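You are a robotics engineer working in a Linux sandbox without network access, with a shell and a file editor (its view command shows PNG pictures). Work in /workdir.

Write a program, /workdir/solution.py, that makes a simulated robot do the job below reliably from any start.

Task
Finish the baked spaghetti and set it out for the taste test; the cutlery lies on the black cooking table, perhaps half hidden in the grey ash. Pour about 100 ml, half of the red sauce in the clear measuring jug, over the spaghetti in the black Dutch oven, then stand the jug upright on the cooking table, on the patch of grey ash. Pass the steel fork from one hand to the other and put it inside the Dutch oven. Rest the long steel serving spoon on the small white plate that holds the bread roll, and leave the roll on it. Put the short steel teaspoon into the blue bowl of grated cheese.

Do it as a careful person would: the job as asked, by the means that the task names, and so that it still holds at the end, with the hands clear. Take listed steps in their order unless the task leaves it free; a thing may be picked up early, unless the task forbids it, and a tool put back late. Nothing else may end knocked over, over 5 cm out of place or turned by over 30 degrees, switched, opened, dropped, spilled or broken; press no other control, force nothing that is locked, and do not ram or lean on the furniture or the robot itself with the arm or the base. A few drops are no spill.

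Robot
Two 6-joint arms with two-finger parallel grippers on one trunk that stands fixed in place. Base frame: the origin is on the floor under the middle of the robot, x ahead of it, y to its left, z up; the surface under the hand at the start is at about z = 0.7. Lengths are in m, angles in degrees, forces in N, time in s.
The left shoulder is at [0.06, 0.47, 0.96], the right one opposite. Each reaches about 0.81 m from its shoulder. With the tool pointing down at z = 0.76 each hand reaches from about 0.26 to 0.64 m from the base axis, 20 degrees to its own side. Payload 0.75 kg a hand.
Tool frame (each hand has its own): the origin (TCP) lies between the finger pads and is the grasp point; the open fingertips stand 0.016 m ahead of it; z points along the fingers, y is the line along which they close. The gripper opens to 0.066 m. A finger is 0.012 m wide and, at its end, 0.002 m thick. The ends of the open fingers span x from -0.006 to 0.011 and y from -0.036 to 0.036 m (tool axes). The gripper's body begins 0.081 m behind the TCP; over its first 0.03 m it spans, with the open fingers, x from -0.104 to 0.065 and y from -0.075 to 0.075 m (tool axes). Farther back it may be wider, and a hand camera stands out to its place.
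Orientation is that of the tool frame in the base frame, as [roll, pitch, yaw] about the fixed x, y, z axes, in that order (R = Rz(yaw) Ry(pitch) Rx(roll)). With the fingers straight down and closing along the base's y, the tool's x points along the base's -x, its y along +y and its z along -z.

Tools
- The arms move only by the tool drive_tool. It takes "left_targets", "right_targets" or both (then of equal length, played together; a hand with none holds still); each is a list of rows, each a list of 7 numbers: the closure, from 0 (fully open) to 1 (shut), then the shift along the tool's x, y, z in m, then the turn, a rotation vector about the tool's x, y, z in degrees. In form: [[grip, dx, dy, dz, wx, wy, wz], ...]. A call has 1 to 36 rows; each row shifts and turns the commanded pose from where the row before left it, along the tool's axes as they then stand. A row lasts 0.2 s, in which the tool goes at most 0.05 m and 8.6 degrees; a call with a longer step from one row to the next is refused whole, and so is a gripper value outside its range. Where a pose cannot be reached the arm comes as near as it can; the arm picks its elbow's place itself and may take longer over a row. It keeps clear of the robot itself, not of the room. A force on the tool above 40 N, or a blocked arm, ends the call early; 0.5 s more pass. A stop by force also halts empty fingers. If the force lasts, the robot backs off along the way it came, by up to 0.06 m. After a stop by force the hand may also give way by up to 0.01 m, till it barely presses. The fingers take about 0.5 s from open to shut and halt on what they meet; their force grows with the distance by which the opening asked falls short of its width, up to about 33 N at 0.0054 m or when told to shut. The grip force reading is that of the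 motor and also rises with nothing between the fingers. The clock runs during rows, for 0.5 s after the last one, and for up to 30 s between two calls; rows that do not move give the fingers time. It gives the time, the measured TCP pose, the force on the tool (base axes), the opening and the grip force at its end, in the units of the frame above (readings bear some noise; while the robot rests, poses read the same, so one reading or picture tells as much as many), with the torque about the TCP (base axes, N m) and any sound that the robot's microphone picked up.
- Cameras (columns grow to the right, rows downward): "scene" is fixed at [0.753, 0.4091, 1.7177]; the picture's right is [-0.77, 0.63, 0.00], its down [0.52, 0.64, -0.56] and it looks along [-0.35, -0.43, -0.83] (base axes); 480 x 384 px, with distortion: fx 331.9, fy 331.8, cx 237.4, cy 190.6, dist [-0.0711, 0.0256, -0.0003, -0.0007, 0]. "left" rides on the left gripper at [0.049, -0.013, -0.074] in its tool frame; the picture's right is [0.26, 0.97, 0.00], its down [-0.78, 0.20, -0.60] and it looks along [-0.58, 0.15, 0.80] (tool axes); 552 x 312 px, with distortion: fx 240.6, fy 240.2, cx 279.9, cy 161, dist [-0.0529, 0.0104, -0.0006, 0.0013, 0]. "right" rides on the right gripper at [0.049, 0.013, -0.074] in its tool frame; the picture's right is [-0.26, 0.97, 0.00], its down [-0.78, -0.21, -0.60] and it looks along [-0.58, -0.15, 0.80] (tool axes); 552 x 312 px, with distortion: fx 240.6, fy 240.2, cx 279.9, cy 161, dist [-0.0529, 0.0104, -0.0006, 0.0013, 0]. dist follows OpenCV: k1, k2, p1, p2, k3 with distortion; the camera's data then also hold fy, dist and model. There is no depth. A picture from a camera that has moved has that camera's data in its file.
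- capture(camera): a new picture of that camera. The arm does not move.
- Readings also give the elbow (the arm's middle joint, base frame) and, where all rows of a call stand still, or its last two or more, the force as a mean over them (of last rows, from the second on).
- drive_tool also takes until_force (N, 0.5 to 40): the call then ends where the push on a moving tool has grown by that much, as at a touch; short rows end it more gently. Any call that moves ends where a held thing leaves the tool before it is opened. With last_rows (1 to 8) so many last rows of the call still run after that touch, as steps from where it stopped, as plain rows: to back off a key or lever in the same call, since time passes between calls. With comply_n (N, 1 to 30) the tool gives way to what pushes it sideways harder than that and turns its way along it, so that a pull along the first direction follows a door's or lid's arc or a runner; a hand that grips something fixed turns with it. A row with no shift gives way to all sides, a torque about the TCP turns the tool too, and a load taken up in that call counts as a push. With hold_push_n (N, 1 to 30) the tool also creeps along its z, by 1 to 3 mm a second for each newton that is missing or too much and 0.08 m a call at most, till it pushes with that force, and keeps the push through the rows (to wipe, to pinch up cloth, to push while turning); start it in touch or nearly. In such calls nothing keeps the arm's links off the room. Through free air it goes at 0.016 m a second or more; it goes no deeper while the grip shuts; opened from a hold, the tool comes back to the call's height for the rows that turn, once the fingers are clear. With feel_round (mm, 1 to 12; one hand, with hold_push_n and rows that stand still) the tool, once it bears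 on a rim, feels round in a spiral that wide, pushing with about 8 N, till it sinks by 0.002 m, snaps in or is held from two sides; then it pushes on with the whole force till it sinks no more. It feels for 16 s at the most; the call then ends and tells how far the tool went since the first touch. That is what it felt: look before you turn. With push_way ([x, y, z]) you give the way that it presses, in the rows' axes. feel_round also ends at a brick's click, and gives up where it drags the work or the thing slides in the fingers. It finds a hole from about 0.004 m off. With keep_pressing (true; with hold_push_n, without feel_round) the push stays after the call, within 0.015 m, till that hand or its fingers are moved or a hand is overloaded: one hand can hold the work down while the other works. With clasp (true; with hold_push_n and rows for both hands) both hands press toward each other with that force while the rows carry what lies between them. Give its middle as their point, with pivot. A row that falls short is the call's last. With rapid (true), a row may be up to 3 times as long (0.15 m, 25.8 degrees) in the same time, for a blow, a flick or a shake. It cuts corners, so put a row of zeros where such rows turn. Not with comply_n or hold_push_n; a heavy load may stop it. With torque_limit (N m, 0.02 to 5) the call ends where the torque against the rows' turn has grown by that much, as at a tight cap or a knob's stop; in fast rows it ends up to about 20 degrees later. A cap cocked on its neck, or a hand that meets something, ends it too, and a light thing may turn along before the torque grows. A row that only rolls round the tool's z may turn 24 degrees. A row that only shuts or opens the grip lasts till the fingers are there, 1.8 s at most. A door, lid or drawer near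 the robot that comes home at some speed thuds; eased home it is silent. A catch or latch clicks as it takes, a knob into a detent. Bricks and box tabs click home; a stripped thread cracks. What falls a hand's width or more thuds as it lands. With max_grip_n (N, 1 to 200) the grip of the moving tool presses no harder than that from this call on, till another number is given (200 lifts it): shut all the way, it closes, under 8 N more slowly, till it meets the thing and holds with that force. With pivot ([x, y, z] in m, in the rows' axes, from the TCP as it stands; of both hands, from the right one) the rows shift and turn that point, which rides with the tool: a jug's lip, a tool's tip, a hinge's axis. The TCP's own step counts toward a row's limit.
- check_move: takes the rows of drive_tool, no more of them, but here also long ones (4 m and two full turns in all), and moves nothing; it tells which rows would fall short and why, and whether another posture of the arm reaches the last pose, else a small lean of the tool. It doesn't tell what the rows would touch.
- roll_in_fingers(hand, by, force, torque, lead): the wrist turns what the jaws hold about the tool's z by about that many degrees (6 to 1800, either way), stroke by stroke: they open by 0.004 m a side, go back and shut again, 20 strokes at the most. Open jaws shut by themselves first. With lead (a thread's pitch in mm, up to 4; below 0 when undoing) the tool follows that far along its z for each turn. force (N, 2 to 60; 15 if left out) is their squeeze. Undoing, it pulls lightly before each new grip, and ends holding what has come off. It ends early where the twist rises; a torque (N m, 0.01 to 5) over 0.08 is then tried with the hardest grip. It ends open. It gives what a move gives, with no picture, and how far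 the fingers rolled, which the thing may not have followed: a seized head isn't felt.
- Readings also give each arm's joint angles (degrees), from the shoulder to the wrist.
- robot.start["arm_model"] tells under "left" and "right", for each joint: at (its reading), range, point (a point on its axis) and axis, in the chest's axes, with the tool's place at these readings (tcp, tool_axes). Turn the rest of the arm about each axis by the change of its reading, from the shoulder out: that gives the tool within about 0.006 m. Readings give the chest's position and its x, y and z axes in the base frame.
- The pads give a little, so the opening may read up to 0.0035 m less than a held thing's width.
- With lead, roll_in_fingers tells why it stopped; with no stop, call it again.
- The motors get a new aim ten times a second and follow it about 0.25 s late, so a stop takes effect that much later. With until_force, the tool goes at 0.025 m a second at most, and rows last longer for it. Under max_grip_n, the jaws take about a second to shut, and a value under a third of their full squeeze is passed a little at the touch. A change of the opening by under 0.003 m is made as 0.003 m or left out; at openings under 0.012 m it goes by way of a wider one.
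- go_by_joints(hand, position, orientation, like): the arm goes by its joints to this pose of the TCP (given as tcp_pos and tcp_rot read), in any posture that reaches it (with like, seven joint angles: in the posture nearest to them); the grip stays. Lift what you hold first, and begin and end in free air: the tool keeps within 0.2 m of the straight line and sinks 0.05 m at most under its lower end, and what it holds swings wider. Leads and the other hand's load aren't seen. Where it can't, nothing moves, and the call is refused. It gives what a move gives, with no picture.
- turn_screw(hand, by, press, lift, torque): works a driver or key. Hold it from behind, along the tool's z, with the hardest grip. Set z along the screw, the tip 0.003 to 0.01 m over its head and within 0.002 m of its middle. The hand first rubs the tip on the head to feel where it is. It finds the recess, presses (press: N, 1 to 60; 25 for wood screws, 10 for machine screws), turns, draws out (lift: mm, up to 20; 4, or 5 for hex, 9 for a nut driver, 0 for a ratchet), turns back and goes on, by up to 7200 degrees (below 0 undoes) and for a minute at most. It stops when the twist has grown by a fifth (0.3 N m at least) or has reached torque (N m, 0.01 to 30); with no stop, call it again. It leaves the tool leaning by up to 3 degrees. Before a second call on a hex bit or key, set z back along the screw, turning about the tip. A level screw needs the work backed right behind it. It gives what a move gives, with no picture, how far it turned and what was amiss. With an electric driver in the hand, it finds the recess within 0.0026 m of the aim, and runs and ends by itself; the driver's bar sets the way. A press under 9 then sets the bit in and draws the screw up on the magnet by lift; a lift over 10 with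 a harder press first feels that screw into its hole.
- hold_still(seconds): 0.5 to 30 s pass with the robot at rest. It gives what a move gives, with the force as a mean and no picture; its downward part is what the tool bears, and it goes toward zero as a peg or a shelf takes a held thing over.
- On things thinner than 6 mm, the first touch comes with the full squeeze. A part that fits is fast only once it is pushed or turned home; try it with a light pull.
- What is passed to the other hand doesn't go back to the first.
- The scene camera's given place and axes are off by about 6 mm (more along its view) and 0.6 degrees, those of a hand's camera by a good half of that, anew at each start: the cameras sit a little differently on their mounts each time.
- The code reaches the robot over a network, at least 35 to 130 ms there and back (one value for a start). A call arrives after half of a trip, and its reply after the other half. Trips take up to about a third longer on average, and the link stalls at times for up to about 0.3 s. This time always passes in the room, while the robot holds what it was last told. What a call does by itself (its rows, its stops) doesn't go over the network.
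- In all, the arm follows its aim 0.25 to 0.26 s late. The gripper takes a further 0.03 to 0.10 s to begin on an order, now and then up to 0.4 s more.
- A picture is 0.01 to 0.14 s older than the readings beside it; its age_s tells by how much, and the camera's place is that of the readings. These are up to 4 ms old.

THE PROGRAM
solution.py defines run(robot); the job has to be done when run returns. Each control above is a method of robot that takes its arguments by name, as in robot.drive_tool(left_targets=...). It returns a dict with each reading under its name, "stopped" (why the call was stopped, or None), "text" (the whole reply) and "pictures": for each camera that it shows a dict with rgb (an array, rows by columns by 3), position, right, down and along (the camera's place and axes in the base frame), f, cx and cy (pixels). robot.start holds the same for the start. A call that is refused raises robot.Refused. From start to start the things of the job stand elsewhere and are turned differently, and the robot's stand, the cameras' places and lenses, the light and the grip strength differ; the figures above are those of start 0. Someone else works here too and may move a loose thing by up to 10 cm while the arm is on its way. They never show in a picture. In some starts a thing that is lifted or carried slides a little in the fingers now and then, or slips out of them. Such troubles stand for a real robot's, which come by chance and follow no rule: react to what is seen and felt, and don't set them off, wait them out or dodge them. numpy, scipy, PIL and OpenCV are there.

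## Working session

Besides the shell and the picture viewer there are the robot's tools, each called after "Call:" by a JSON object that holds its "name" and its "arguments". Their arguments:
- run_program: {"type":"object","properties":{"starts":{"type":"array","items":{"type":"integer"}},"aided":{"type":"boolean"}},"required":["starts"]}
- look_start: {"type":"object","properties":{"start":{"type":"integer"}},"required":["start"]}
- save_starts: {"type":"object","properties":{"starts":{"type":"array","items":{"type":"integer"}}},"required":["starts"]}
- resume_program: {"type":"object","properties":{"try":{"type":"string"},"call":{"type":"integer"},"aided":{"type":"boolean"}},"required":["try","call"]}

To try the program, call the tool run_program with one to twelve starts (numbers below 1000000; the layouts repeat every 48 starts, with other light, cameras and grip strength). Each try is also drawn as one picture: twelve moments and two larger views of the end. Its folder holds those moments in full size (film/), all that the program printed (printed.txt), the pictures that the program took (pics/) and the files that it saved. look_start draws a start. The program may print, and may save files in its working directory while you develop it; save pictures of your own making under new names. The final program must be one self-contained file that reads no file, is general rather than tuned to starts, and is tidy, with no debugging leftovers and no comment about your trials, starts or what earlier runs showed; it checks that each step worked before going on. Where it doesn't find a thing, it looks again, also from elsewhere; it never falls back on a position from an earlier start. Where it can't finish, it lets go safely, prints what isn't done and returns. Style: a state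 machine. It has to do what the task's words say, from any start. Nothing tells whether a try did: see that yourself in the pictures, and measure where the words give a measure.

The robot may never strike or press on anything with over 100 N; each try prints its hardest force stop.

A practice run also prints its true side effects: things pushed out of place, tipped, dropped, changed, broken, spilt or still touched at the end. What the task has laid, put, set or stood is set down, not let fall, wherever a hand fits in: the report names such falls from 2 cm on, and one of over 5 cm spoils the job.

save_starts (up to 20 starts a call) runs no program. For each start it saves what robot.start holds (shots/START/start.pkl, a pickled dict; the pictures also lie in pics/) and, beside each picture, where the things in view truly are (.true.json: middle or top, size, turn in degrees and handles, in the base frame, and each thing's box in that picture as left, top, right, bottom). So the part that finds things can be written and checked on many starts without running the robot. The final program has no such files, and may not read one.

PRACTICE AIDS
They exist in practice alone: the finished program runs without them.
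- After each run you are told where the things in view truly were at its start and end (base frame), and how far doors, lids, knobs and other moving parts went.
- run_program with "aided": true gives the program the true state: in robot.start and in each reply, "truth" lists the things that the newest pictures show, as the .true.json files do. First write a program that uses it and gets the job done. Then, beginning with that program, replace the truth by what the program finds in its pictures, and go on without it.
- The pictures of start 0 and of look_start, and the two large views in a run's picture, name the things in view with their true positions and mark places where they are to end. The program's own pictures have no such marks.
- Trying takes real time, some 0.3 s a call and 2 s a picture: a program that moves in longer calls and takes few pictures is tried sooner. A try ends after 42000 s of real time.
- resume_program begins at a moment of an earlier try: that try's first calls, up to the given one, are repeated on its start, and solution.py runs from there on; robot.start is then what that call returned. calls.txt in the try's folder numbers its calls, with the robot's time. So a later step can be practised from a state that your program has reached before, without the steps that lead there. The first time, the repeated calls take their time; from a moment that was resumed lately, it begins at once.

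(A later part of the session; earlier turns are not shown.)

```bash
cd /workdir; cat src/head.py src/a_geometry.py src/b_views.py src/c_arm.py
```

```text
import contextlib
import copy
import enum
from collections import Counter, namedtuple

import cv2
import numpy as np
from scipy import linalg, ndimage, optimize
from scipy.spatial import cKDTree
from scipy.spatial.distance import cdist
from scipy.spatial.transform import Rotation


# ------------------------------------------------------------------ geometry

UP = np.array([0.0, 0.0, 1.0])
TABLE_Z, TABLE_DEPTH = 0.70, 0.39


def unit(v):
    v = np.asarray(v, float)
    return v / np.maximum(np.linalg.norm(v, axis=-1, keepdims=True), 1e-12)


def wrap(degrees):
    return (np.asarray(degrees) + 180.0) % 360.0 - 180.0


def heading(degrees):
    """Level unit vectors with the given bearings."""
    a = np.radians(degrees)
    return np.stack([np.cos(a), np.sin(a), np.zeros_like(a)], -1)


def bearing(v):
    v = np.asarray(v)
    return np.degrees(np.arctan2(v[..., 1], v[..., 0]))


def shift(x, y=None, z=None):
    """Translations as 4 x 4 poses, from vectors or from their three parts."""
    p = np.asarray(x, float) if y is None else np.stack(np.broadcast_arrays(x, y, z), -1)
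    T = np.tile(np.eye(4), p.shape[:-1] + (1, 1))
    T[..., :3, 3] = p
    return T


def turn(axis, degrees):
    """Rotations about the x, y or z axis as 4 x 4 poses."""
    a = np.radians(np.asarray(degrees, float))
    i, j = {"x": (1, 2), "y": (2, 0), "z": (0, 1)}[axis]
    T = np.tile(np.eye(4), a.shape + (1, 1))
    T[..., i, i] = T[..., j, j] = np.cos(a)
    T[..., j, i] = np.sin(a)
    T[..., i, j] = -np.sin(a)
    return T


def make_pose(R, p):
    T = shift(p)
    T[..., :3, :3] = R
    return T


def inverse(T):
    R = np.swapaxes(T[..., :3, :3], -1, -2)
    return make_pose(R, -(R @ T[..., :3, 3:])[..., 0])


def carry(T, points):
    """Points (n x 3) taken through one pose or many."""
    return np.asarray(points) @ np.swapaxes(T[..., :3, :3], -1, -2) + T[..., None, :3, 3]


def nudged(T, change):
    """Poses shifted by change[:3] and turned about their origins by change[3:] (radians), in base axes."""
    change = np.asarray(change)
    R = Rotation.from_rotvec(change[..., 3:].reshape(-1, 3)).as_matrix().reshape(change.shape[:-1] + (3, 3))
    return make_pose(R @ T[..., :3, :3], T[..., :3, 3] + change[..., :3])


def difference(A, B):
    """The change for which nudged(A, change) is B."""
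    R = B[..., :3, :3] @ np.swapaxes(A[..., :3, :3], -1, -2)
    spin = Rotation.from_matrix(R.reshape(-1, 3, 3)).as_rotvec().reshape(R.shape[:-1])
    return np.concatenate([B[..., :3, 3] - A[..., :3, 3], spin], -1)


def apart(A, B):
    """Distance (m) and angle (degrees) between poses."""
    change = difference(A, B)
    return np.linalg.norm(change[..., :3], axis=-1), np.degrees(np.linalg.norm(change[..., 3:], axis=-1))


def line(A, B):
    """Closely spaced poses along the straight way from A to B."""
    distance, angle = apart(A, B)
    count = int(max(distance / 0.008, angle / 2.5)) + 2
    return nudged(A, np.linspace(0, 1, count)[:, None] * difference(A, B))


def through(*poses):
    return np.concatenate([line(A, B) for A, B in zip(poses, poses[1:])])


def raised(T, height):
    return shift(0, 0, height) @ T


def withdrawn(T, distance):
    return T @ shift(0, 0, -distance)


def combinations(*values):
    """All combinations of the values, as one flat array for each argument."""
    return [v.ravel() for v in np.meshgrid(*values, indexing="ij")]


def cheapest(costs, count):
    """The numbers of at most so many of the least finite costs."""
    return np.argsort(costs, kind="stable")[:min(np.isfinite(costs).sum(), count)]
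# ------------------------------------------------------------------ pictures

# Ranges of log(red / green), log(green / blue), their difference and the brightness.
COLOURS = {
    "sauce": [(0.38, 3.0), (-0.2, 1.5), (0.18, 3.0), (0.15, 1.0)],
    "bread": [(0.16, 0.7), (0.14, 0.9), (-0.4, 0.16), (0.25, 1.0)],
    "blue": [(-1.0, -0.10), (-0.35, 0.25), (-1.0, -0.12), (0.05, 1.0)],
    "cheese": [(-0.1, 0.25), (0.08, 0.5), (-0.4, 0.0), (0.15, 0.55)],
    "pale": [(-0.12, 0.25), (-0.15, 0.3), (-0.25, 0.15), (0.30, 1.0)],
    "slate": [(-0.4, -0.02), (-0.35, 0.15), (-0.25, 0.15), (0.05, 0.45)],
    "black": [(-0.5, 0.7), (-0.5, 0.5), (-0.3, 0.5), (-1.0, 0.19)],
}


class View:
    """A picture with its camera. `tool` is the read pose of the hand that carries the camera."""

    def __init__(self, picture, arm=None):
        self.rgb = np.asarray(picture["rgb"])
        self.height, self.width = self.rgb.shape[:2]
        self.K = np.array([[picture["f"], 0, picture["cx"]],
                           [0, picture.get("fy", picture["f"]), picture["cy"]], [0, 0, 1.0]])
        self.dist = np.array(picture.get("dist", np.zeros(5)), float)
        u, _, vt = np.linalg.svd(np.array([picture["right"], picture["down"], picture["along"]]).T)
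        camera = make_pose(u @ vt, picture["position"])
        self.arm = arm
        self.tool = arm.read.copy() if arm else camera
        self.open_view = arm.open_view(arm.opening) if arm else np.ones(self.rgb.shape[:2], np.float32)
        self.uncluttered = self.open_view
        self.basis = arm.error_basis(self.tool) if arm else None
        self.place(self.basis @ arm.error_weights if arm else np.zeros(6))
        self.located = False
        self.colours, self.fields = {}, {}

    def place(self, error):
        """Takes the camera's carrier to be off its reading by `error`."""
        self.error = error
        self.true_tool = nudged(self.tool, error)
        self.pose = self.true_tool @ self.arm.mount if self.arm else self.true_tool
        self.eye = self.pose[:3, 3]

    def local(self, points):
        return (np.asarray(points) - self.eye) @ self.pose[:3, :3]

    def project(self, points):
        return self.to_pixels(self.local(points))

    def to_pixels(self, p):
        depth = np.maximum(p[..., 2], 1e-4)
        x, y = np.clip(p[..., 0] / depth, -3, 3), np.clip(p[..., 1] / depth, -3, 3)
        k1, k2, p1, p2, _ = self.dist
        r2 = x * x + y * y
        radial = 1 + k1 * r2 + k2 * r2 * r2
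        u = x * radial + 2 * p1 * x * y + p2 * (r2 + 2 * x * x)
        v = y * radial + p1 * (r2 + 2 * y * y) + 2 * p2 * x * y
        return np.stack([self.K[0, 0] * u + self.K[0, 2], self.K[1, 1] * v + self.K[1, 2]], -1)

    def slopes(self, pixels):
        pixels = np.asarray(pixels, float).reshape(-1, 1, 2)
        return cv2.undistortPoints(pixels, self.K, self.dist).reshape(-1, 2)

    def rays(self, pixels):
        s = self.slopes(pixels)
        return unit(np.c_[s, np.ones(len(s))] @ self.pose[:3, :3].T)

    def on_level(self, pixels, z):
        rays = self.rays(pixels)
        return self.eye + rays * ((z - self.eye[2]) / np.minimum(rays[:, 2], -1e-3))[:, None]

    def sample(self, image, points):
        """Values of an image of this view at the given points in space; 0 outside the picture."""
        return pick(image, self.project(points))

    def colour(self, name):
        """How well each pixel fits a colour, from -1 to 1; 0 where the view is hidden."""
        if name not in self.colours:
            rgb = cv2.GaussianBlur(self.rgb.astype(np.float32), (0, 0), 0.7) + 6
            warm, yellow = np.log(rgb[..., 0] / rgb[..., 1]), np.log(rgb[..., 1] / rgb[..., 2])
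            values = np.stack([warm, yellow, warm - yellow, rgb.max(-1) / 400], -1)
            low, high = np.array(COLOURS[name], np.float32).T
            inside = np.minimum(values - low, high - values).min(-1)
            self.colours[name] = np.clip(inside / 0.04, -1, 1)
        return self.colours[name] * self.uncluttered

    def edges(self, blur):
        if blur not in self.fields:
            self.fields[blur] = edge_field(self.rgb, self.uncluttered, blur)
        return self.fields[blur]

    def whole(self):
        """This view with all that the fingers do not hide."""
        other = copy.copy(self)
        other.uncluttered, other.fields = self.open_view, {}
        return other

    def without(self, clouds, table=None):
        """This view less the known things (clouds of points) and all that is not within the table's border."""
        mask = np.ones(self.rgb.shape[:2], np.uint8)
        for cloud in clouds:
            cloud = cloud[self.local(cloud)[:, 2] > 0.03]
            if len(cloud):
                cv2.fillConvexPoly(mask, cv2.convexHull(self.project(cloud).astype(np.int32)), 0)
        if table is not None:
            pixels = np.stack(np.meshgrid(np.arange(0, self.width, 2), np.arange(0, self.height, 2)), -1)
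            spots = carry(inverse(table), self.on_level(pixels + 0.5, TABLE_Z)).reshape(pixels.shape[:2] + (3,))
            inside = (spots[..., 0] > 0.006) & (spots[..., 0] < TABLE_DEPTH - 0.008) & (spots[..., 1] < -0.006)
            mask &= cv2.resize(inside.astype(np.uint8), (self.width, self.height), interpolation=cv2.INTER_NEAREST)
        other = copy.copy(self)
        other.uncluttered = self.uncluttered * cv2.erode(mask, np.ones((5, 5)))
        other.fields = {}
        return other


def edge_field(rgb, usable, blur):
    """The direction of the edge at each pixel as (cos 2a, sin 2a), shortened where the edge is faint."""
    image = np.sqrt(rgb.astype(np.float32) + 8)
    dx, dy = (cv2.Scharr(image, -1, *order, scale=1 / 32) for order in ((1, 0), (0, 1)))
    mean = np.full((1, 3), 1 / 3, np.float32)
    xx, yy, xy = (cv2.transform(a * b, mean) for a, b in ((dx, dx), (dy, dy), (dx, dy)))
    strength = (xx + yy + 0.006) ** 0.75
    field = np.dstack([(yy - xx) / strength * usable, -2 * xy / strength * usable])
    return cv2.GaussianBlur(field, (0, 0), blur)


def doubled(directions):
    """Plane directions as (cos 2a, sin 2a)."""
    x, y = directions[..., 0], directions[..., 1]
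    return np.stack([x * x - y * y, 2 * x * y], -1) / (x * x + y * y + 1e-12)[..., None]


def pick(image, pixels):
    """Interpolated values of an image at pixels (... x 2); 0 outside the picture."""
    shape = pixels.shape[:-1]
    count = int(np.prod(shape))
    flat = np.zeros((-(-max(count, 1) // 1024) * 1024, 2), np.float32)
    flat[:count] = pixels.reshape(-1, 2)
    values = cv2.remap(image, flat.reshape(-1, 1024, 2), None, cv2.INTER_LINEAR)
    return values.reshape((-1,) + image.shape[2:])[:count].reshape(shape + image.shape[2:])


def level_grid(low, high, step, z):
    """Points of a level grid; rows run along x and columns along y."""
    x, y = np.meshgrid(np.arange(low[0], high[0], step), np.arange(low[1], high[1], step), indexing="ij")
    return np.stack([x, y, np.full_like(x, z)], -1)


class TableMap:
    """Landmarks on the table top, by which the true poses of the hands are found.

    The joint readings are some degrees off. Each picture is matched to the landmarks, and a
    bundle adjustment then fits the landmarks, the pictures' poses and each arm's error model.
    """

    LOW, HIGH = (0.17, -0.25), (0.72, 0.50)
    LEVEL, LEVEL_SPREAD, ASH_DEPTH = TABLE_Z + 0.003, 0.004, 0.0062
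    SPREAD = np.r_[[0.0015] * 3, [np.radians(0.4)] * 3]
    FOUNDING_VIEWS, LATER_VIEWS = 8, 6

    def __init__(self, arms):
        self.arms = arms
        self.sift = cv2.SIFT_create(contrastThreshold=0.012)
        self.views = []
        self.points = np.zeros((0, 3))
        self.looks = np.zeros((0, 128), np.float32)
        self.heights = np.zeros(0)
        self.sightings = []

    def features(self, view):
        """Places, looks and likely heights of the marks that a picture shows on the table."""
        step = 0.001
        grid = level_grid(self.LOW, self.HIGH, step, self.LEVEL)
        pixels = view.project(grid)
        grain = max(view.eye[2] - self.LEVEL, 0.05) / view.K[0, 0]
        grey = cv2.GaussianBlur(cv2.cvtColor(view.rgb, cv2.COLOR_RGB2GRAY), (0, 0), 0.4 * step / grain)
        usable = (pick(view.uncluttered, pixels) > 0.99) & (unit(view.eye - grid)[..., 2] > 0.35)
        keys, looks = self.sift.detectAndCompute(pick(grey, pixels), cv2.erode(usable.astype(np.uint8), np.ones((7, 7))))
        if looks is None:
            return np.zeros((0, 3)), np.zeros((0, 128), np.float32), np.zeros(0)
        cells = np.array([key.pt[::-1] for key in keys])
        rounded, first = np.unique(np.round(cells).astype(int), axis=0, return_index=True)
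        points = np.c_[self.LOW + cells[first] * step, np.full(len(first), self.LEVEL)]
        ash, seen = (cv2.blur(layer.astype(np.float32), (45, 45))[tuple(rounded.T)]
                     for layer in (usable & (pick(view.colour("pale"), pixels) > 0), usable))
        return points, looks[first], TABLE_Z + self.ASH_DEPTH * (ash / seen) ** 3

    def match(self, points, looks, within):
        """Pairs (feature, landmark) that look alike, lie near each other and agree on one plane."""
        if len(points) < 12 or len(self.points) < 12:
            return np.zeros((2, 0), int)
        gaps = (looks ** 2).sum(1)[:, None] + (self.looks ** 2).sum(1) - 2 * looks @ self.looks.T
        near = np.hypot(*(np.subtract.outer(points[:, k], self.points[:, k]) for k in (0, 1))) < within
        gaps = np.where(near, gaps, np.inf)
        best = gaps.argmin(1)
        least = gaps.min(1)
        elsewhere = np.hypot(*(np.subtract.outer(self.points[best, k], self.points[:, k]) for k in (0, 1))) > 0.004
        ours = np.flatnonzero((least < 0.68 * np.where(elsewhere, gaps, np.inf).min(1)) & (least < 300 ** 2))
        if len(ours) < 12:
            return np.zeros((2, 0), int)
        _, agree = cv2.findHomography(points[ours, :2], self.points[best[ours], :2], cv2.RANSAC, 0.003, maxIters=5000)
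        ours = ours[agree[:, 0] > 0] if agree is not None else ours[:0]
        return np.array([ours, best[ours]])

    def add(self, view):
        """Finds the true pose of a view, if it shows enough of the landmarks. The first views found the map."""
        points, looks, heights = self.features(view)
        ours, theirs = self.match(points, looks, 0.09)
        if self.views and len(ours) < 16:
            return
        if len(self.views) == self.FOUNDING_VIEWS + self.LATER_VIEWS:
            del self.views[self.FOUNDING_VIEWS], self.sightings[self.FOUNDING_VIEWS]
        new = np.setdiff1d(np.arange(len(points) if len(self.views) < self.FOUNDING_VIEWS else 0), ours)
        if len(self.points):
            crowd = cKDTree(self.points).query_ball_point(points[new], 0.01, return_length=True)
            new = new[crowd < 14]
        marks = np.r_[theirs, len(self.points) + np.arange(len(new))].astype(int)
        pixels = view.project(points[np.r_[ours, new].astype(int)])
        self.sightings.append((marks, view.slopes(pixels) if len(pixels) else pixels))
        self.points = np.vstack([self.points, points[new]])
        self.looks = np.vstack([self.looks, looks[new]])
        self.heights = np.r_[self.heights, heights[new]]
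        self.views.append(view)
        view.located = True
        self.adjust()

    def adjust(self, rounds=6):
        views, count = self.views, len(self.views)
        seen_in = np.concatenate([np.full(len(marks), k) for k, (marks, _) in enumerate(self.sightings)])
< truncated lines 349-385 >
...P = VP.reshape(len(used), 6 * count, 3)
            reduced = VP @ PP
            errors = np.concatenate([view.error for view in views])
            H = linalg.block_diag(*VV) + prior - np.tensordot(reduced, VP, ((0, 2), (0, 2)))
            g = gv.ravel() - prior @ errors - np.tensordot(reduced, gp, ((0, 2), (0, 1)))
            change = np.linalg.solve(H, g)
            self.points[used] += (PP @ (gp - change @ VP)[:, :, None])[..., 0]
            for view, step in zip(views, change.reshape(count, 6)):
                view.place(difference(view.tool, nudged(view.true_tool, step)))

        for view, (own, slopes) in zip(views, self.sightings):
            alone = ~np.isin(own, used)
            rays = np.c_[slopes[alone], np.ones(alone.sum())] @ view.pose[:3, :3].T
            self.points[own[alone]] = view.eye + rays * ((self.LEVEL - view.eye[2]) / rays[:, 2:])
        for arm in self.arms:
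            own = [view for view in views if view.arm is arm]
            if own:
                weights = [1 / self.SPREAD] * (len(own) - 1) + [2.5 / self.SPREAD]
                basis = np.vstack([view.basis * weight[:, None] for view, weight in zip(own, weights)])
                errors = np.concatenate([view.error * weight for view, weight in zip(own, weights)])
                arm.error_weights = np.linalg.solve(basis.T @ basis + np.eye(basis.shape[1]), basis.T @ errors)

    def prior(self):
        """Inverse covariance of all views' pose errors; views of one arm share its error model."""
        size = 6 * len(self.views)
        spread = np.zeros((size, size))
        for i, a in enumerate(self.views):
            for j, b in enumerate(self.views):
                block = spread[6 * i:6 * i + 6, 6 * j:6 * j + 6]
                if a.arm is b.arm:
                    block += a.basis @ b.basis.T
                if i == j:
                    block += np.diag(self.SPREAD ** 2)
        return np.linalg.inv(spread)


# ------------------------------------------------------------------ arms

class Setback(Exception):
    """A step did not go as planned; the state machine decides how to go on."""


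class Surprise(Setback):
    """A setback which shows that things are not where they were taken to be."""


FULL_OPENING = 0.066
TIP, CAMERA = 0.016, (0.047, 0.0, -0.096)
# Cross sections of a finger: tool z, least and greatest tool x, inner and outer face beyond half the opening.
FINGER = np.array([[TIP, -0.002, 0.007, 0.0, 0.004], [-0.030, -0.0183, 0.018, 0.0043, 0.024],
                   [-0.050, -0.025, 0.026, 0.006, 0.038], [-0.081, -0.020, 0.024, 0.006, 0.036]])
PAD = 0.0025
# The gripper's body, cameras and wrist as balls: tool x, y, z and radius.
PALM = np.array([[x, y, -0.099, 0.019] for x in (-0.01, 0.01) for y in np.linspace(-0.058, 0.058, 7)]
                + [[-0.080, 0, -0.108, 0.031], [-0.045, 0, -0.110, 0.022]]
                + [[CAMERA[0], y, CAMERA[2], 0.019] for y in (-0.012, 0.012)] + [[0, 0, z, 0.038] for z in (-0.135, -0.165, -0.195)])


def finger_section(z):
    return [np.interp(-z, -FINGER[:, 0], FINGER[:, k]) for k in range(1, 5)]


def hand_balls(opening):
    balls = []
    for z in (0.013, 0.007, 0.0, -0.008, -0.018, -0.030, -0.045, -0.062):
        low, high, inner, outer = finger_section(z)
        radius = max((outer - inner) / 2, 0.003)
        balls += [[x, side * (opening + inner + outer) / 2, z, radius]
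                  for x in (low + radius * 0.8, high - radius * 0.8) for side in (-1, 1)]
    return np.vstack([balls, PALM])


class Arm:
    """One arm. Poses given to it are true poses of the TCP; it converts them to its own readings."""

    ELBOW = np.array([0.06, 0.0, 0.3])
    FOREARM, HAND = 0.3, 0.1997
    LOWEST = np.array([-170, -95, 30, -160, 14, -169.0])
    HIGHEST = np.array([170, 67, 168, 160, 118, 169.0])
    SAG = np.array([0, 0.9, 0.25, 0, 0, 0])
    FRICTION = np.array([0.18, 0.8, 0.45, 0.25, 0.25, 0.25])

    def __init__(self, robot, name):
        self.robot, self.name = robot, name
        start = robot.start
        self.shoulder = np.array(start["arm_model"][name]["point"][1]) + start["chest position"]
        self.note(start)
        self.command = self.read.copy()
        self.closure = 0.0
        self.lag = np.c_[self.SAG, self.FRICTION]
        self.lag_spread = np.eye(2) * (0.3 * self.FRICTION[:, None, None]) ** 2
        self.error_weights = np.zeros(self.error_basis(self.read).shape[-1])
        self.held = self.grips = None
        self.masks, self.mask_margin = {}, 21
        self.camera = View(start["pictures"][name])
        self.mount = inverse(self.read) @ self.camera.pose

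    def note(self, reply):
        R = Rotation.from_euler("xyz", reply[self.name + "_tcp_rot"], degrees=True).as_matrix()
        self.read = make_pose(R, reply[self.name + "_tcp_pos"])
        self.opening = reply[self.name + "_gripper_width"]
        self.reply = reply

    # kinematics

    def frames(self, q):
        """The frames of the six joints and of the TCP."""
        q = np.moveaxis(np.asarray(q), -1, 0)
        waist = shift(self.shoulder) @ turn("z", q[0])
        upper = waist @ turn("y", q[1])
        fore = upper @ shift(self.ELBOW) @ turn("y", q[2])
        roll = fore @ shift(0, 0, self.FOREARM) @ turn("z", q[3])
        wrist = roll @ turn("y", q[4])
        hand = wrist @ turn("z", q[5])
        return waist, upper, fore, roll, wrist, hand, hand @ shift(0, 0, self.HAND)

    def forward(self, q):
        return self.frames(q)[-1]

    def joints(self, T):
        """Joint angles with the elbow up and the wrist bent down; the arm is stretched where T is too far."""
        wrist = T[..., :3, 3] - self.HAND * T[..., :3, 2] - self.shoulder
        upper, offset = np.linalg.norm(self.ELBOW), np.degrees(np.arctan2(self.ELBOW[0], self.ELBOW[2]))
        span = np.linalg.norm(wrist, axis=-1)

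        def arccos(x):
            return np.degrees(np.arccos(np.clip(x, -1, 1)))

        waist = bearing(wrist)
        elbow = arccos((span ** 2 - upper ** 2 - self.FOREARM ** 2) / (2 * upper * self.FOREARM)) + offset
        lift = arccos(wrist[..., 2] / span) - arccos((span ** 2 + upper ** 2 - self.FOREARM ** 2) / (2 * upper * span)) - offset
        M = turn("y", -lift - elbow) @ turn("z", -waist) @ T
        twist = np.degrees(np.arctan2(M[..., 2, 1], -M[..., 2, 0]))
        return np.stack([waist, lift, elbow, bearing(M[..., :3, 2]), arccos(M[..., 2, 2]), twist], -1)

    def leeway(self, q):
        """Degrees left to the nearest joint limit."""
        return np.minimum(q - self.LOWEST, self.HIGHEST - q).min(-1)

    def reach(self, T):
        """The leeway of the joints at true poses."""
        leeway = self.leeway(self.joints(T))
        close = np.abs(leeway) < 20
        leeway[close] = self.leeway(self.joints(self.as_read(T[close])))
        return leeway

    def error_basis(self, T):
        """The ways in which the true pose may differ from a read one, each scaled to its usual size:
        joint offsets, sag of the joints, a misplaced base and a misplaced camera."""
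        frames = self.frames(self.joints(T))
        tcp = T[..., :3, 3]
        columns = []

        def swing(axis, pivot, degrees):
            axis = np.broadcast_to(axis, tcp.shape) * np.radians(degrees)
            columns.append(np.concatenate([np.cross(axis, tcp - pivot), axis], -1))

        def slide(axis, metres):
            columns.append(np.concatenate([np.broadcast_to(axis, tcp.shape) * metres, 0 * tcp], -1))

        weight_at = tcp - 0.1 * T[..., :3, 2]
        for frame, along, offset, sag in zip(frames, (2, 1, 1, 2, 1, 2), (1.5, 1.5, 1.5, 3, 2, 2.5), (0, 1, 2, 8, 8, 0)):
            axis, pivot = frame[..., :3, along], frame[..., :3, 3]
            swing(axis, pivot, offset)
            if sag:
                swing(axis, pivot, sag * (np.cross(weight_at - pivot, -UP) * axis).sum(-1, keepdims=True))
        for k in range(3):
            slide(np.eye(3)[k], 0.007)
            swing(np.eye(3)[k], self.shoulder, 1.2)
            slide(T[..., :3, k], 0.004)
            swing(T[..., :3, k], tcp, 1.0)
        return np.stack(columns, -1)

    def as_true(self, T):
        return nudged(T, self.error_basis(T) @ self.error_weights)

    def as_read(self, T):
        read = T
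        for _ in range(2):
            read = nudged(T, -self.error_basis(read) @ self.error_weights)
        return read

    @property
    def pose(self):
        return self.as_true(self.read)

    @property
    def load(self):
        """Points on the held thing, in the tool frame."""
        return carry(inverse(self.held.grip), self.held.shape.rough) if self.held else None

    def balls(self, T, opening=None, load=None):
        """Centres and radii of balls that cover the arm, the hand and a load (points in the tool frame)."""
        hand = hand_balls(self.opening if opening is None else opening)
        if load is not None:
            hand = np.vstack([hand, np.c_[load, np.full(len(load), 0.002)]])
        frames = self.frames(self.joints(T))
        elbow, wrist = frames[2][..., None, :3, 3], frames[3][..., None, :3, 3]
        forearm = elbow + np.linspace(0, 0.87, 8)[:, None] * (wrist - elbow)
        return np.concatenate([carry(T, hand[:, :3]), forearm], -2), np.r_[hand[:, 3], [0.034] * 8]

    def open_view(self, opening):
        """Where the hand's camera sees past the fingers (1) and where not (0)."""
        key = round(opening / 0.002)
        if key not in self.masks:
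            mask = np.ones(self.camera.rgb.shape[:2], np.uint8)
            for side in (-1, 1):
                slices = []
                for z in np.linspace(TIP, -0.064, 17):
                    low, high, inner, outer = finger_section(z)
                    corners = [[x, side * (opening / 2 + y), z] for x in (low, high) for y in (inner, outer)]
                    slices.append(self.camera.to_pixels(carry(inverse(self.mount), corners)))
                for pair in zip(slices, slices[1:]):
                    cv2.fillConvexPoly(mask, cv2.convexHull(np.vstack(pair).astype(np.int32)), 0)
            self.masks[key] = cv2.erode(mask, np.ones((self.mask_margin,) * 2)).astype(np.float32)
        return self.masks[key]

    def remount(self, offset):
        """Corrects the camera's place, given by how much the fingers seem to be off theirs."""
        self.mount = shift(-offset) @ self.mount
        self.masks, self.mask_margin = {}, 7

    # motion

    def take_command(self):
        """Makes the pose at which the arm stands its commanded pose."""
        pose = self.forward(self.joints(self.read) - self.lag[:, 0])
        angles = Rotation.from_matrix(pose[:3, :3]).as_euler("xyz", degrees=True)
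        try:
            self.note(self.robot.go_by_joints(hand=self.name, position=pose[:3, 3].tolist(), orientation=angles.tolist(),
                                              like=self.reply[self.name + "_joint angles"]))
            self.command = pose
        except self.robot.Refused:
            self.command = self.read.copy()

    def send(self, commands, **options):
        """Drives through commanded poses, one to a row."""
        for first in range(0, len(commands), 36):
            poses = np.concatenate([[self.command], commands[first:first + 36]])
            steps = inverse(poses[:-1]) @ poses[1:]
            turns = Rotation.from_matrix(steps[:, :3, :3]).as_rotvec(degrees=True)
            rows = np.c_[np.full(len(steps), self.closure), steps[:, :3, 3], turns].tolist()
            reply = self.robot.drive_tool(**{self.name + "_targets": rows}, **options)
            self.note(reply)
            self.command = poses[-1]
            if reply["stopped"] or "out of reach" in reply["text"]:
                self.take_command()
                raise Surprise(f"the {self.name} arm was held up ({reply['stopped'] or 'out of reach'})")

    def follow(self, path, pace=1.0, free=True):
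        """Moves along true poses at a share of full pace, with a lead against the joints' sag and friction.
        Free moves, which touch nothing, serve to learn both."""
        now = self.joints(self.read)
        q = self.joints(self.as_read(path))
        q += np.linspace(1, 0, len(q))[:, None] ** 4 * wrap(now - q[0])
        poses = self.forward(q)
        distance, angle = apart(poses[:-1], poses[1:])
        effort = np.maximum(np.maximum(distance / 0.028, angle / 6.0), np.abs(np.diff(q, axis=0)).max(1) / 9.0)
        effort = np.r_[0, np.cumsum(effort / pace + 1e-9)]
        count = int(np.ceil(effort[-1])) + 2
        speed = np.minimum(np.minimum(np.arange(count) + 1, count - np.arange(count)), 3)
        times = np.cumsum(speed) / speed.sum() * effort[-1]
        q = np.stack([np.interp(times, effort, q[:, k]) for k in range(6)], -1)

        sag, friction = self.lag.T
        lead = np.clip((self.joints(self.command) - now + sag) / friction, -1, 1)
        commands, last = [self.command], now
        for row in q:
            lead, last = np.clip(lead + (row - last) / 0.06, -1, 1), row
            aim = self.forward(row - sag + lead * friction)
            distance, angle = apart(commands[-1], aim)
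            parts = int(max(distance / 0.046, angle / 8.0)) + 1
            commands += list(nudged(commands[-1], np.outer(np.arange(1, parts + 1) / parts, difference(commands[-1], aim))))
        self.send(np.array(commands[1:]))
        if free:
            self.learn_lag(self.joints(self.read) - q[-1], lead, np.abs(q[-1] - now)[1:].max())

    def learn_lag(self, miss, lead, travel):
        """One step of a Kalman filter for each joint's sag and friction; both change with the posture."""
        drift = self.FRICTION * (0.08 + 0.008 * min(travel, 40))
        spread = self.lag_spread + np.eye(2) * drift[:, None, None] ** 2
        effect = np.c_[np.ones(6), -lead]
        shared = (spread @ effect[..., None])[..., 0]
        noise = 0.08 ** 2 + ((1 - np.abs(lead)) * self.FRICTION) ** 2
        gain = shared / ((effect * shared).sum(1) + noise)[:, None]
        self.lag += gain * np.clip(miss, -1.5, 1.5)[:, None]
        self.lag[:, 1] = np.clip(self.lag[:, 1], 0.2 * self.FRICTION, 3 * self.FRICTION)
        self.lag_spread = spread - gain[:, :, None] * shared[:, None]

    def settle(self, goal, within=0.0015, tries=4):
        """Corrects the pose until the TCP is near the goal; returns the distance left."""
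        for _ in range(tries):
            distance, angle = apart(self.pose, goal)
            if distance < within and angle < within * 500:
                break
            self.follow(line(self.pose, goal), 0.4)
        return apart(self.pose, goal)[0]

    def set_opening(self, opening, **options):
        self.closure = float(np.clip(1 - opening / FULL_OPENING, 0, 1))
        self.send(np.array([self.command] * 2), **options)

    def wait(self, seconds):
        self.note(self.robot.hold_still(seconds=seconds))
```

```bash
cd /workdir; cat src/d_things.py src/e_room.py
```

```text
# ------------------------------------------------------------------ things

PORTION = 100.0
JUG_FOOT, SAUCE_BOTTOM, SAUCE_FLARE = 0.049, 0.0048, 0.052


def sauce_radius(z):
    return JUG_FOOT + SAUCE_FLARE * z


def resampled(curve, step):
    """Evenly spaced points along a polyline, and its directions there."""
    curve = np.asarray(curve, float)
    along = np.r_[0, np.cumsum(np.linalg.norm(np.diff(curve, axis=0), axis=1))]
    marks = np.linspace(0, along[-1], max(int(along[-1] / step), 1) + 1)
    ends = np.stack([np.interp(marks, along, part) for part in curve.T], -1)
    return (ends[1:] + ends[:-1]) / 2, unit(np.diff(ends, axis=0))


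def ring(radius, z, count=72):
    return heading(np.linspace(0, 360, count + 1)) * np.reshape(radius, (-1, 1)) + UP * z


def turned_surface(profile, step=0.007):
    """Points on the surface that a profile of (radius, height) sweeps round the z axis."""
    samples = np.vstack([profile[:1], resampled(profile, step)[0], profile[-1:]])
    return np.vstack([ring(r, z, int(2 * np.pi * r / step) + 1) for r, z in samples])


def thinned(points, spacing):
    """Some of the points, the outermost first, such that none is farther than `spacing` from them."""
    kept, gaps = [], np.linalg.norm(points - points.mean(0), axis=1) + 1
    while gaps.max() > spacing:
        kept.append(points[gaps.argmax()])
        gaps = np.minimum(gaps, np.linalg.norm(points - kept[-1], axis=1))
    return np.array(kept)


class Shape:
    """A thing's form in its own frame, whose origin is on the table under it.

    `curves` show as edges in pictures, `patches` are points of known colour and `surface` serves to
    keep clear of the thing. `usual` is the evidence that pictures give of it. A round thing has a `radius`;
    one whose turn can be seen has a `lever`.
    """

    def __init__(self, curves, surface, usual, patches=(), radius=0.0, lever=0.0, step=0.006):
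        parts = [resampled(curve, step) for curve in curves]
        self.outline, self.tangents = (np.vstack(part) for part in zip(*parts))
        self.surface, self.usual, self.patches, self.radius, self.lever = surface, usual, patches, radius, lever
        self.rough = thinned(surface, 3 * step)
        self.height = surface[:, 2].max()


class Cutlery(Shape):
    """A piece of cutlery, from its stations (x towards the head, half width, height of its edge)."""

    def __init__(self, stations, usual, extra=()):
        self.stations = np.array(stations)
        sides = [self.stations * [1, side, 1] for side in (1, -1)]
        edge = np.vstack([resampled(self.stations, 0.005)[0], self.stations[[0, -1]]])
        surface = np.vstack([edge * [1, share, 1] for share in (-1, 0, 1)])
        super().__init__(sides + list(extra), surface, usual, lever=self.stations[-1, 0], step=0.004)

    def at(self, x):
        """The point of the middle line at x."""
        return np.stack([x, np.zeros_like(x), np.interp(x, self.stations[:, 0], self.stations[:, 2])], -1)


def spoon_bowl(first, last, half_width, low, high):
    a = np.radians(np.linspace(12, 180, 12))
    share = (1 - np.cos(a)) / 2
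    return np.c_[first + (last - first) * share, half_width * np.sin(a) * (1 + 0.1 * np.cos(a)), low + (high - low) * share].tolist()


def jug_shape(volume):
    """The jug with so many ml of sauce, its handle along x."""
    level = SAUCE_BOTTOM + volume * 1e-6 / (np.pi * sauce_radius(0.015) ** 2)
    rim = ring(0.0595 + 0.012 * np.exp(-((np.linspace(0, 360, 145) - 180) / 17) ** 2), 0.145, 144)
    bar = np.array([[0.060, 0, 0.134], [0.085, 0, 0.134], [0.096, 0, 0.128], [0.099, 0, 0.115], [0.099, 0, 0.040]])
    sides = [bar + [0, y, 0] for y in (-0.01, 0.01)]
    surface = np.vstack([turned_surface([(JUG_FOOT, 0), (0.060, 0.145)]), rim] + [resampled(side, 0.005)[0] for side in sides])
    patches = [("sauce", np.vstack([ring(0.02, level, 6), ring(0.04, level, 12)]), 1.0)]
    return Shape([rim, ring(sauce_radius(level), level)] + sides, surface, 0.63, patches, radius=0.06, lever=0.1, step=0.005)


def table_shape():
    """The left end of the table, from its near left corner."""
    def border(inset):
        return np.array([[inset, -0.42, 0], [inset, -inset, 0], [TABLE_DEPTH - 0.03, -inset, 0]])

    patches = [("slate", resampled(border(inset), 0.02)[0], weight) for inset, weight in ((0.018, 1.0), (-0.012, -1.0))]
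    return Shape([border(0.0), border(0.005)], border(0.0), 0.85, patches, lever=0.4, step=0.015)


def finger_shape():
    """The edges of the open fingers that a hand's camera sees, in the tool frame."""
    edges = np.array([[[0.007, 0.004, TIP], [0.0153, 0.0164, -0.02]], [[0.007, 0, TIP], [-0.0021, 0, TIP]],
                      [[-0.0021, 0, TIP], [-0.0183, 0.0043, -0.03]]]) + [0, FULL_OPENING / 2, 0]
    edges = np.vstack([edges, edges * [1, -1, 1]])
    return Shape(edges, edges.reshape(-1, 3), 0.8, step=0.0012)


SHAPES = {
    "fingers": finger_shape(),
    "table": table_shape(),
    "jug": jug_shape(2 * PORTION),
    "oven": Shape([ring(0.161, 0.153), ring(0.143, 0.09)],
                  turned_surface([(0.15, 0), (0.165, 0.11), (0.192, 0.135), (0.165, 0.155), (0.146, 0.155), (0.14, 0.115),
                                  (0.115, 0.115), (0.10, 0.10), (0.0, 0.102)], 0.009), 0.7,
                  [("pale", np.vstack([ring(0.06, 0.09, 8), ring(0.13, 0.09, 24)]), 2.0), ("pale", ring(0.153, 0.15, 24), -2.0)],
                  0.163, step=0.012),
    "plate": Shape([ring(0.080, 0.019)], turned_surface([(0.045, 0.009), (0.080, 0.019)], 0.005), 1.5,
                   [("bread", ring(0.015, 0.04, 8), 0.6), ("pale", ring(0.068, 0.017, 16), 1.0), ("pale", ring(0.092, 0.02, 16), -0.5)], 0.08),
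    "roll": Shape([ring(0.044, 0.024)], turned_surface([(0.037, 0.012), (0.039, 0.022), (0.035, 0.034), (0.024, 0.046), (0.0, 0.053)], 0.005), 0.7,
                  [("bread", ring(0.034, 0.03, 16), 1.5), ("bread", ring(0.056, 0.035, 16), -1.5)], 0.045),
    "bowl": Shape([ring(0.0525, 0.055)], turned_surface([(0.035, 0.0), (0.046, 0.025), (0.0525, 0.056), (0.042, 0.033), (0.0, 0.033)], 0.005), 0.8,
                  [("blue", ring(0.047, 0.05, 16), 1.0), ("cheese", ring(0.015, 0.025, 8), 0.7)], 0.0525),
    "serving spoon": Cutlery([[-0.134, 0.002, 0.002], [-0.128, 0.009, 0.002], [-0.08, 0.0078, 0.004], [-0.03, 0.006, 0.011],
                              [0.015, 0.0037, 0.017], [0.044, 0.004, 0.018]] + spoon_bowl(0.052, 0.134, 0.0288, 0.016, 0.018), 0.8),
    "fork": Cutlery([[-0.0975, 0.002, 0.002], [-0.093, 0.0052, 0.002], [-0.04, 0.0045, 0.0065], [0.002, 0.0027, 0.011],
                     [0.014, 0.003, 0.012], [0.035, 0.0104, 0.008], [0.048, 0.0125, 0.006], [0.07, 0.012, 0.009],
                     [0.0975, 0.0105, 0.019]], 0.7,
                    [[[0.05, y, 0.006], [0.07, y, 0.009], [0.0975, y, 0.019]] for y in (-0.0065, 0, 0.0065)]),
    "teaspoon": Cutlery([[-0.07, 0.001, 0.001], [-0.066, 0.0045, 0.001], [-0.045, 0.0038, 0.003], [0.005, 0.0019, 0.0105],
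                         [0.021, 0.0022, 0.0125]] + spoon_bowl(0.026, 0.069, 0.0145, 0.011, 0.011), 0.6),
}
CUTLERY = ("serving spoon", "fork", "teaspoon")


class Thing:
    """A thing of the job. `pose` is None until it is found; while it is held, `grip` is the tool's pose in its frame."""

    def __init__(self, name, pose=None):
        self.name, self.shape, self.pose = name, SHAPES[name], pose
        self.grip = None
        self.strength, self.misses = 1.0, 0
        self.done = False

    @property
    def centre(self):
        return self.pose[:3, 3]

    @property
    def standing(self):
        """Whether it rests at a known place."""
        return self.pose is not None and self.grip is None

    def points(self):
        return carry(self.pose, self.shape.surface)

    @contextlib.contextmanager
    def supposed_at(self, pose):
        """Lets a plan take the thing to be somewhere else, or nowhere."""
        real = self.pose
        self.pose = pose
        try:
            yield
        finally:
            self.pose = real


def lying(x, y, yaw):
    """Poses of things that stand or lie on the table."""
    return shift(x, y, TABLE_Z) @ turn("z", yaw)


class Grips:
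    """Ways to take a thing: poses of the tool in its frame, their costs, the fingers' opening on the way in
    and on the way out, and the least and the greatest opening while they hold it."""

    def __init__(self, poses, costs, opening, release, widths):
        self.poses, self.costs = poses, costs + np.zeros(len(poses))
        self.opening, self.release, self.widths = opening, release, widths

    def priced(self, costs):
        """Those of the grips that have a finite cost."""
        return Grips(self.poses[np.isfinite(costs)], costs[np.isfinite(costs)], self.opening, self.release, self.widths)


def edge_grips(name, places, leans=(-35, -18, 0, 18, 35)):
    """From above on the edges of a handle, leaning along it, the fingertips clear of the table.
    The first of the places is the best; farther from its point of balance a piece may swing in the fingers."""
    x, lean, flip = combinations(places, leans, (0, 180))
    spots, angle = SHAPES[name].at(x), np.radians(np.abs(lean))
    depth = np.minimum((spots[:, 2] - 0.002 - 0.005 * np.sin(angle)) / np.cos(angle), 0.009)
    poses = shift(spots) @ turn("y", 180 + lean) @ turn("z", flip) @ shift(-PAD, 0, depth - TIP)
    return Grips(poses, np.abs(x - places[0]) / 0.02 + (lean / 35) ** 2 + (0.009 - depth) / 0.004, 0.028, 0.018, (0.0004, 0.016))


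def back_grips():
    """From the back on the edges of the fork's handle, to take it from the other hand."""
    x, lean, flip = combinations((-0.042, -0.052, -0.062), (-25, -6, 15), (0, 180))
    poses = shift(SHAPES["fork"].at(x)) @ turn("y", lean) @ turn("z", flip) @ shift(-PAD, 0, 0.012 - TIP)
    return Grips(poses, np.abs(x + 0.042) / 0.02 + ((lean + 6) / 25) ** 2, 0.044, 0.022, (0.003, 0.016))


def wall_grips():
    """On the jug's wall, away from the handle and the spout."""
    side, angle, flip = combinations((-1, 1), np.arange(35, 146, 15), (-90, 90))
    poses = turn("z", side * angle) @ shift(0.0585, 0, 0.145) @ turn("y", 5) @ turn("x", 180) @ turn("z", flip) @ shift(-PAD, 0, 0.022)
    return Grips(poses, 0.0, 0.036, 0.020, (0.001, 0.007))


# For pouring, one finger lies on the handle's bar and the other inside the wall, so that the jug cannot swing.
POURING_GRIPS = Grips(shift(0.0775, 0, 0.108) @ turn("x", 180) @ turn("z", [-90, 90]) @ shift(-PAD, 0, 0),
                      [0.0, 1.0], FULL_OPENING, 0.064, (0.042, 0.054))
PASSING_GRIPS = back_grips()
GRIPS = {
    "jug": wall_grips(),
    "serving spoon": edge_grips("serving spoon", (0.026, 0.036, 0.012, 0.0)),
    "fork": edge_grips("fork", (0.004, -0.008, -0.02), (-18, 0, 18, 35)),
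    "teaspoon": edge_grips("teaspoon", (0.006, -0.004, -0.014)),
}


def fork_in_oven():
    """Back up, as the second hand holds it, across the middle of the food, which its tines touch first."""
    yaw, along = combinations(np.arange(0, 360, 20), (0.0, 0.012))
    return turn("z", yaw) @ shift(along, 0, 0.103) @ turn("y", 4) @ turn("x", 180) @ shift(0, 0, -0.0125)


def spoon_on_plate():
    """On a chord of the plate, its narrow neck beside the roll."""
    yaw, side = combinations(np.arange(0, 360, 15), (-1, 1))
    return turn("z", yaw) @ shift(-0.026, side * 0.056, 0.013) @ turn("y", -3)


def teaspoon_in_bowl():
    """Head down on the cheese, its handle over the rim."""
    yaw, pitch = combinations(np.arange(0, 360, 15), (20, 30))
    return turn("z", yaw) @ shift(0.012, 0, 0.036) @ turn("y", pitch) @ shift(-0.047, 0, 0)


# What each piece of cutlery goes to, and its possible poses in that thing's frame.
HOMES = {"fork": ("oven", fork_in_oven()), "serving spoon": ("plate", spoon_on_plate()), "teaspoon": ("bowl", teaspoon_in_bowl())}
# ------------------------------------------------------------------ the room

class Room:
    """What is known of the surroundings, and the ways through them."""

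    PLATFORM_EDGE, PLATFORM_TOP = 0.18, 0.835
    RAILING_TOP = 1.13
    OVER_ALL, OVER_TABLE = 0.87, 0.725
    DIRECTIONS = unit([d for d in np.ndindex(3, 3, 3) if d != (1, 1, 1)] - np.ones(3))

    def __init__(self, arms):
        self.left, self.right = self.arms = arms
        self.things = {name: Thing(name) for name in ("oven", "plate", "roll", "bowl", "jug") + CUTLERY}
        self.table = Thing("table")

    @property
    def floor(self):
        """The height under which a hand does not go to look; it is over all things while a tall one is not found."""
        return self.OVER_ALL if any(self.things[name].pose is None for name in ("oven", "jug")) else self.OVER_TABLE

    @property
    def wall(self):
        """Where the wind shield and the railing stand behind the table."""
        return self.table.centre[0] + TABLE_DEPTH if self.table.standing else 0.59

    def obstacles(self, ignore=(), arm=None):
        """A search tree of points on the things, and on an arm."""
        clouds = [thing.points() for thing in self.things.values() if thing.standing and thing not in ignore]
        if arm:
            centres, radii = arm.balls(arm.pose, load=arm.load)
            clouds.append((centres[:, None] + radii[:, None, None] * self.DIRECTIONS).reshape(-1, 3))
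        return cKDTree(np.vstack(clouds + [[[9.0, 9.0, 9.0]]]), 32, compact_nodes=False, balanced_tree=False)

    def other(self, arm):
        return self.left if arm is self.right else self.right

    def gaps(self, tree, centres, radii, floor=0.0):
        """The free space round balls."""
        x, z = centres[..., 0], centres[..., 2]
        gap = np.minimum(tree.query(centres, distance_upper_bound=0.08)[0], 0.08)
        gap = np.minimum(gap, np.maximum(self.wall - x, z - self.RAILING_TOP))
        gap = np.minimum(gap, np.hypot(np.maximum(x - self.PLATFORM_EDGE, 0), np.maximum(z - self.PLATFORM_TOP, 0)))
        return np.minimum(gap, z - floor) - radii

    def free_space(self, arm, poses, tree, opening=None, load=None, floor=0.0):
        """The least free space round an arm at each of the poses, that between its camera and its forearm included."""
        centres, radii = arm.balls(poses, opening, load)
        fold = np.linalg.norm(centres[:, -8:] - carry(poses, [CAMERA]), axis=-1).min(-1)
        return np.minimum(3 * (fold - 0.069), self.gaps(tree, centres, radii, floor).min(-1))

    def clearance(self, arm, poses, tree, opening=None, load=None, floor=0.0):
        """Like the free space, but also -1 where the arm cannot take the pose."""
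        result = np.where(arm.reach(poses) > 0, 0.0, -1.0)
        result[result == 0] = self.free_space(arm, poses[result == 0], tree, opening, load, floor)
        return result

    def difficulty(self, arm, poses, opening, ignore):
        """The cost of taking or leaving something at each of the poses; infinite where the hand does not fit in."""
        ways = np.stack([poses, withdrawn(poses, 0.035), withdrawn(poses, 0.075), raised(poses, 0.07)])
        leeway, tree = arm.reach(ways).min(0), self.obstacles(ignore)
        gap = np.where(leeway > 2, 1.0, -1.0)
        for way in ways:
            gap[gap > 0.006] = np.minimum(gap[gap > 0.006], self.free_space(arm, way[gap > 0.006], tree, opening))
        return np.where(gap > 0.006, np.maximum(0.022 - gap, 0) / 0.006 + np.maximum(12 - leeway, 0) / 5, np.inf)

    def risk(self, arm, path, tree, least=-1.0):
        """The cost of a path: its length, and more where it comes near things or sweeps along low.
        It is infinite if the arm cannot follow the path or has less room than `least`."""
        gaps, leeway = self.free_space(arm, path, tree, load=arm.load, floor=TABLE_Z), arm.reach(path)
        if gaps.min() < least or leeway.min() < min(leeway[0], 0) - 1 or np.abs(np.diff(arm.joints(path), axis=0)).max() > 25:
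            return np.inf
        centres = arm.balls(path, load=arm.load)[0]
        steps = np.diff(centres, axis=0)
        sweep = (np.linalg.norm(steps[..., :2], axis=-1) * (centres[1:, :, 2] < self.OVER_ALL)).max(1)
        return np.linalg.norm(steps, axis=-1).max(1) @ (1 + (np.maximum(0.04 - gaps[1:], 0) / 0.005) ** 2) + 8 * sweep.sum()

    def way_up(self, arm, pose, height, tree):
        """The safest pose at a height to which the arm can rise straight from a pose."""
        rise = max(height - pose[2, 3], 0)
        aims = shift(np.vstack([np.zeros(3), 0.3 * rise * heading(np.arange(0, 360, 60))]) + rise * UP) @ pose
        return min(aims, key=lambda aim: self.risk(arm, line(pose, aim), tree)) if rise else pose

    def route(self, arm, goal):
        """The safest of several paths to a pose, or None if none is free."""
        start, tree = arm.pose, self.obstacles(arm=self.other(arm))
        first, last = self.free_space(arm, np.array([start, goal]), tree, load=arm.load, floor=TABLE_Z)
        least = min(first, max(last, 0), 0.015) - 0.004
        best, cost = None, np.inf
        for height in min(start[2, 3], goal[2, 3]) + np.array([0, 0.05, 0.10, 0.15, 0.21, 0.28]):
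            A, B = (self.way_up(arm, pose, height, tree) for pose in (start, goal))
            paths = [np.concatenate([line(start, A), middle, line(B, goal)]) for middle in self.ways(arm, A, B)]
            risks = [self.risk(arm, path, tree, least) for path in paths]
            if min(risks) < cost:
                best, cost = paths[np.argmin(risks)], min(risks)
            elif best is not None and height > self.OVER_ALL:
                break
        return best

    @staticmethod
    def ways(arm, A, B):
        """Ways from A to B. They keep an upright hand upright."""
        a, b = arm.joints(A), arm.joints(B)
        share = np.linspace(0, 1, int(np.abs(b - a).max() / 1.5) + 2)[:, None]
        for bulge in (0, 12, 25):
            yield arm.forward(a + share * (b - a) + np.sin(np.pi * share) * [0, -bulge, 0.6 * bulge, 0, 0.4 * bulge, 0])
        yield line(A, B)

    def outlooks(self, arm, points, distance, slants, earlier=()):
        """Poses from which the arm's camera sees most of the points, best first.
        Directions from which earlier views have seen a point count for less."""
        points = np.asarray(points)
        slant, side, aim, roll = combinations(slants, np.arange(0, 360, 30), (-6, -22), np.arange(0, 360, 20))
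        cameras = (shift(points.mean(0)) @ turn("z", side) @ turn("y", 180 - slant) @ shift(0, 0, -distance)
                   @ turn("z", roll) @ turn("x", aim))
        poses = cameras @ inverse(arm.mount)
        usable = self.clearance(arm, poses, self.obstacles(arm=self.other(arm)), load=arm.load, floor=self.floor) > 0.025
        usable &= arm.leeway(arm.joints(poses)) > 8
        poses, cameras = poses[usable], cameras[usable]
        if not len(poses):
            return poses
        eyes = cameras[:, None, :3, 3]
        gain = pick(arm.open_view(arm.opening), arm.camera.to_pixels(carry(inverse(cameras), points)))
        gain *= self.unhidden(eyes, points)
        for view in earlier:
            alike = np.exp(-(np.linalg.norm(unit(eyes - points) - unit(view.eye - points), axis=-1) / 0.5) ** 2)
            gain *= 1 - view.sample(view.open_view, points) * (0.3 + 0.6 * alike)
        travel = np.abs(arm.joints(poses) - arm.joints(arm.read)).max(1)
        return poses[np.argsort(-gain.sum(1) * (1 - travel / 1200))]

    def unhidden(self, eyes, points):
        """Whether the lines from the eyes to the points pass by the platform and the tall things."""
        rise = eyes - points
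        spots = points + rise * ((self.PLATFORM_TOP - points[:, 2]) / rise[..., 2])[..., None]
        free = (spots[..., 0] > self.PLATFORM_EDGE) | (points[:, 2] > self.PLATFORM_TOP)
        for thing in self.things.values():
            if not (thing.standing and thing.shape.radius):
                continue
            centre, top = thing.pose[:3, 3], thing.pose[2, 3] + thing.shape.height
            outside = np.linalg.norm((points - centre)[:, :2], axis=-1) > thing.shape.radius + 0.05 * (thing.name == "jug")
            for share in (0.5, 1.0):
                spots = points + rise * (share * np.maximum(top - points[:, 2], 0) / rise[..., 2])[..., None]
                free &= ~outside | (np.linalg.norm((spots - centre)[..., :2], axis=-1) > thing.shape.radius)
        return free
```

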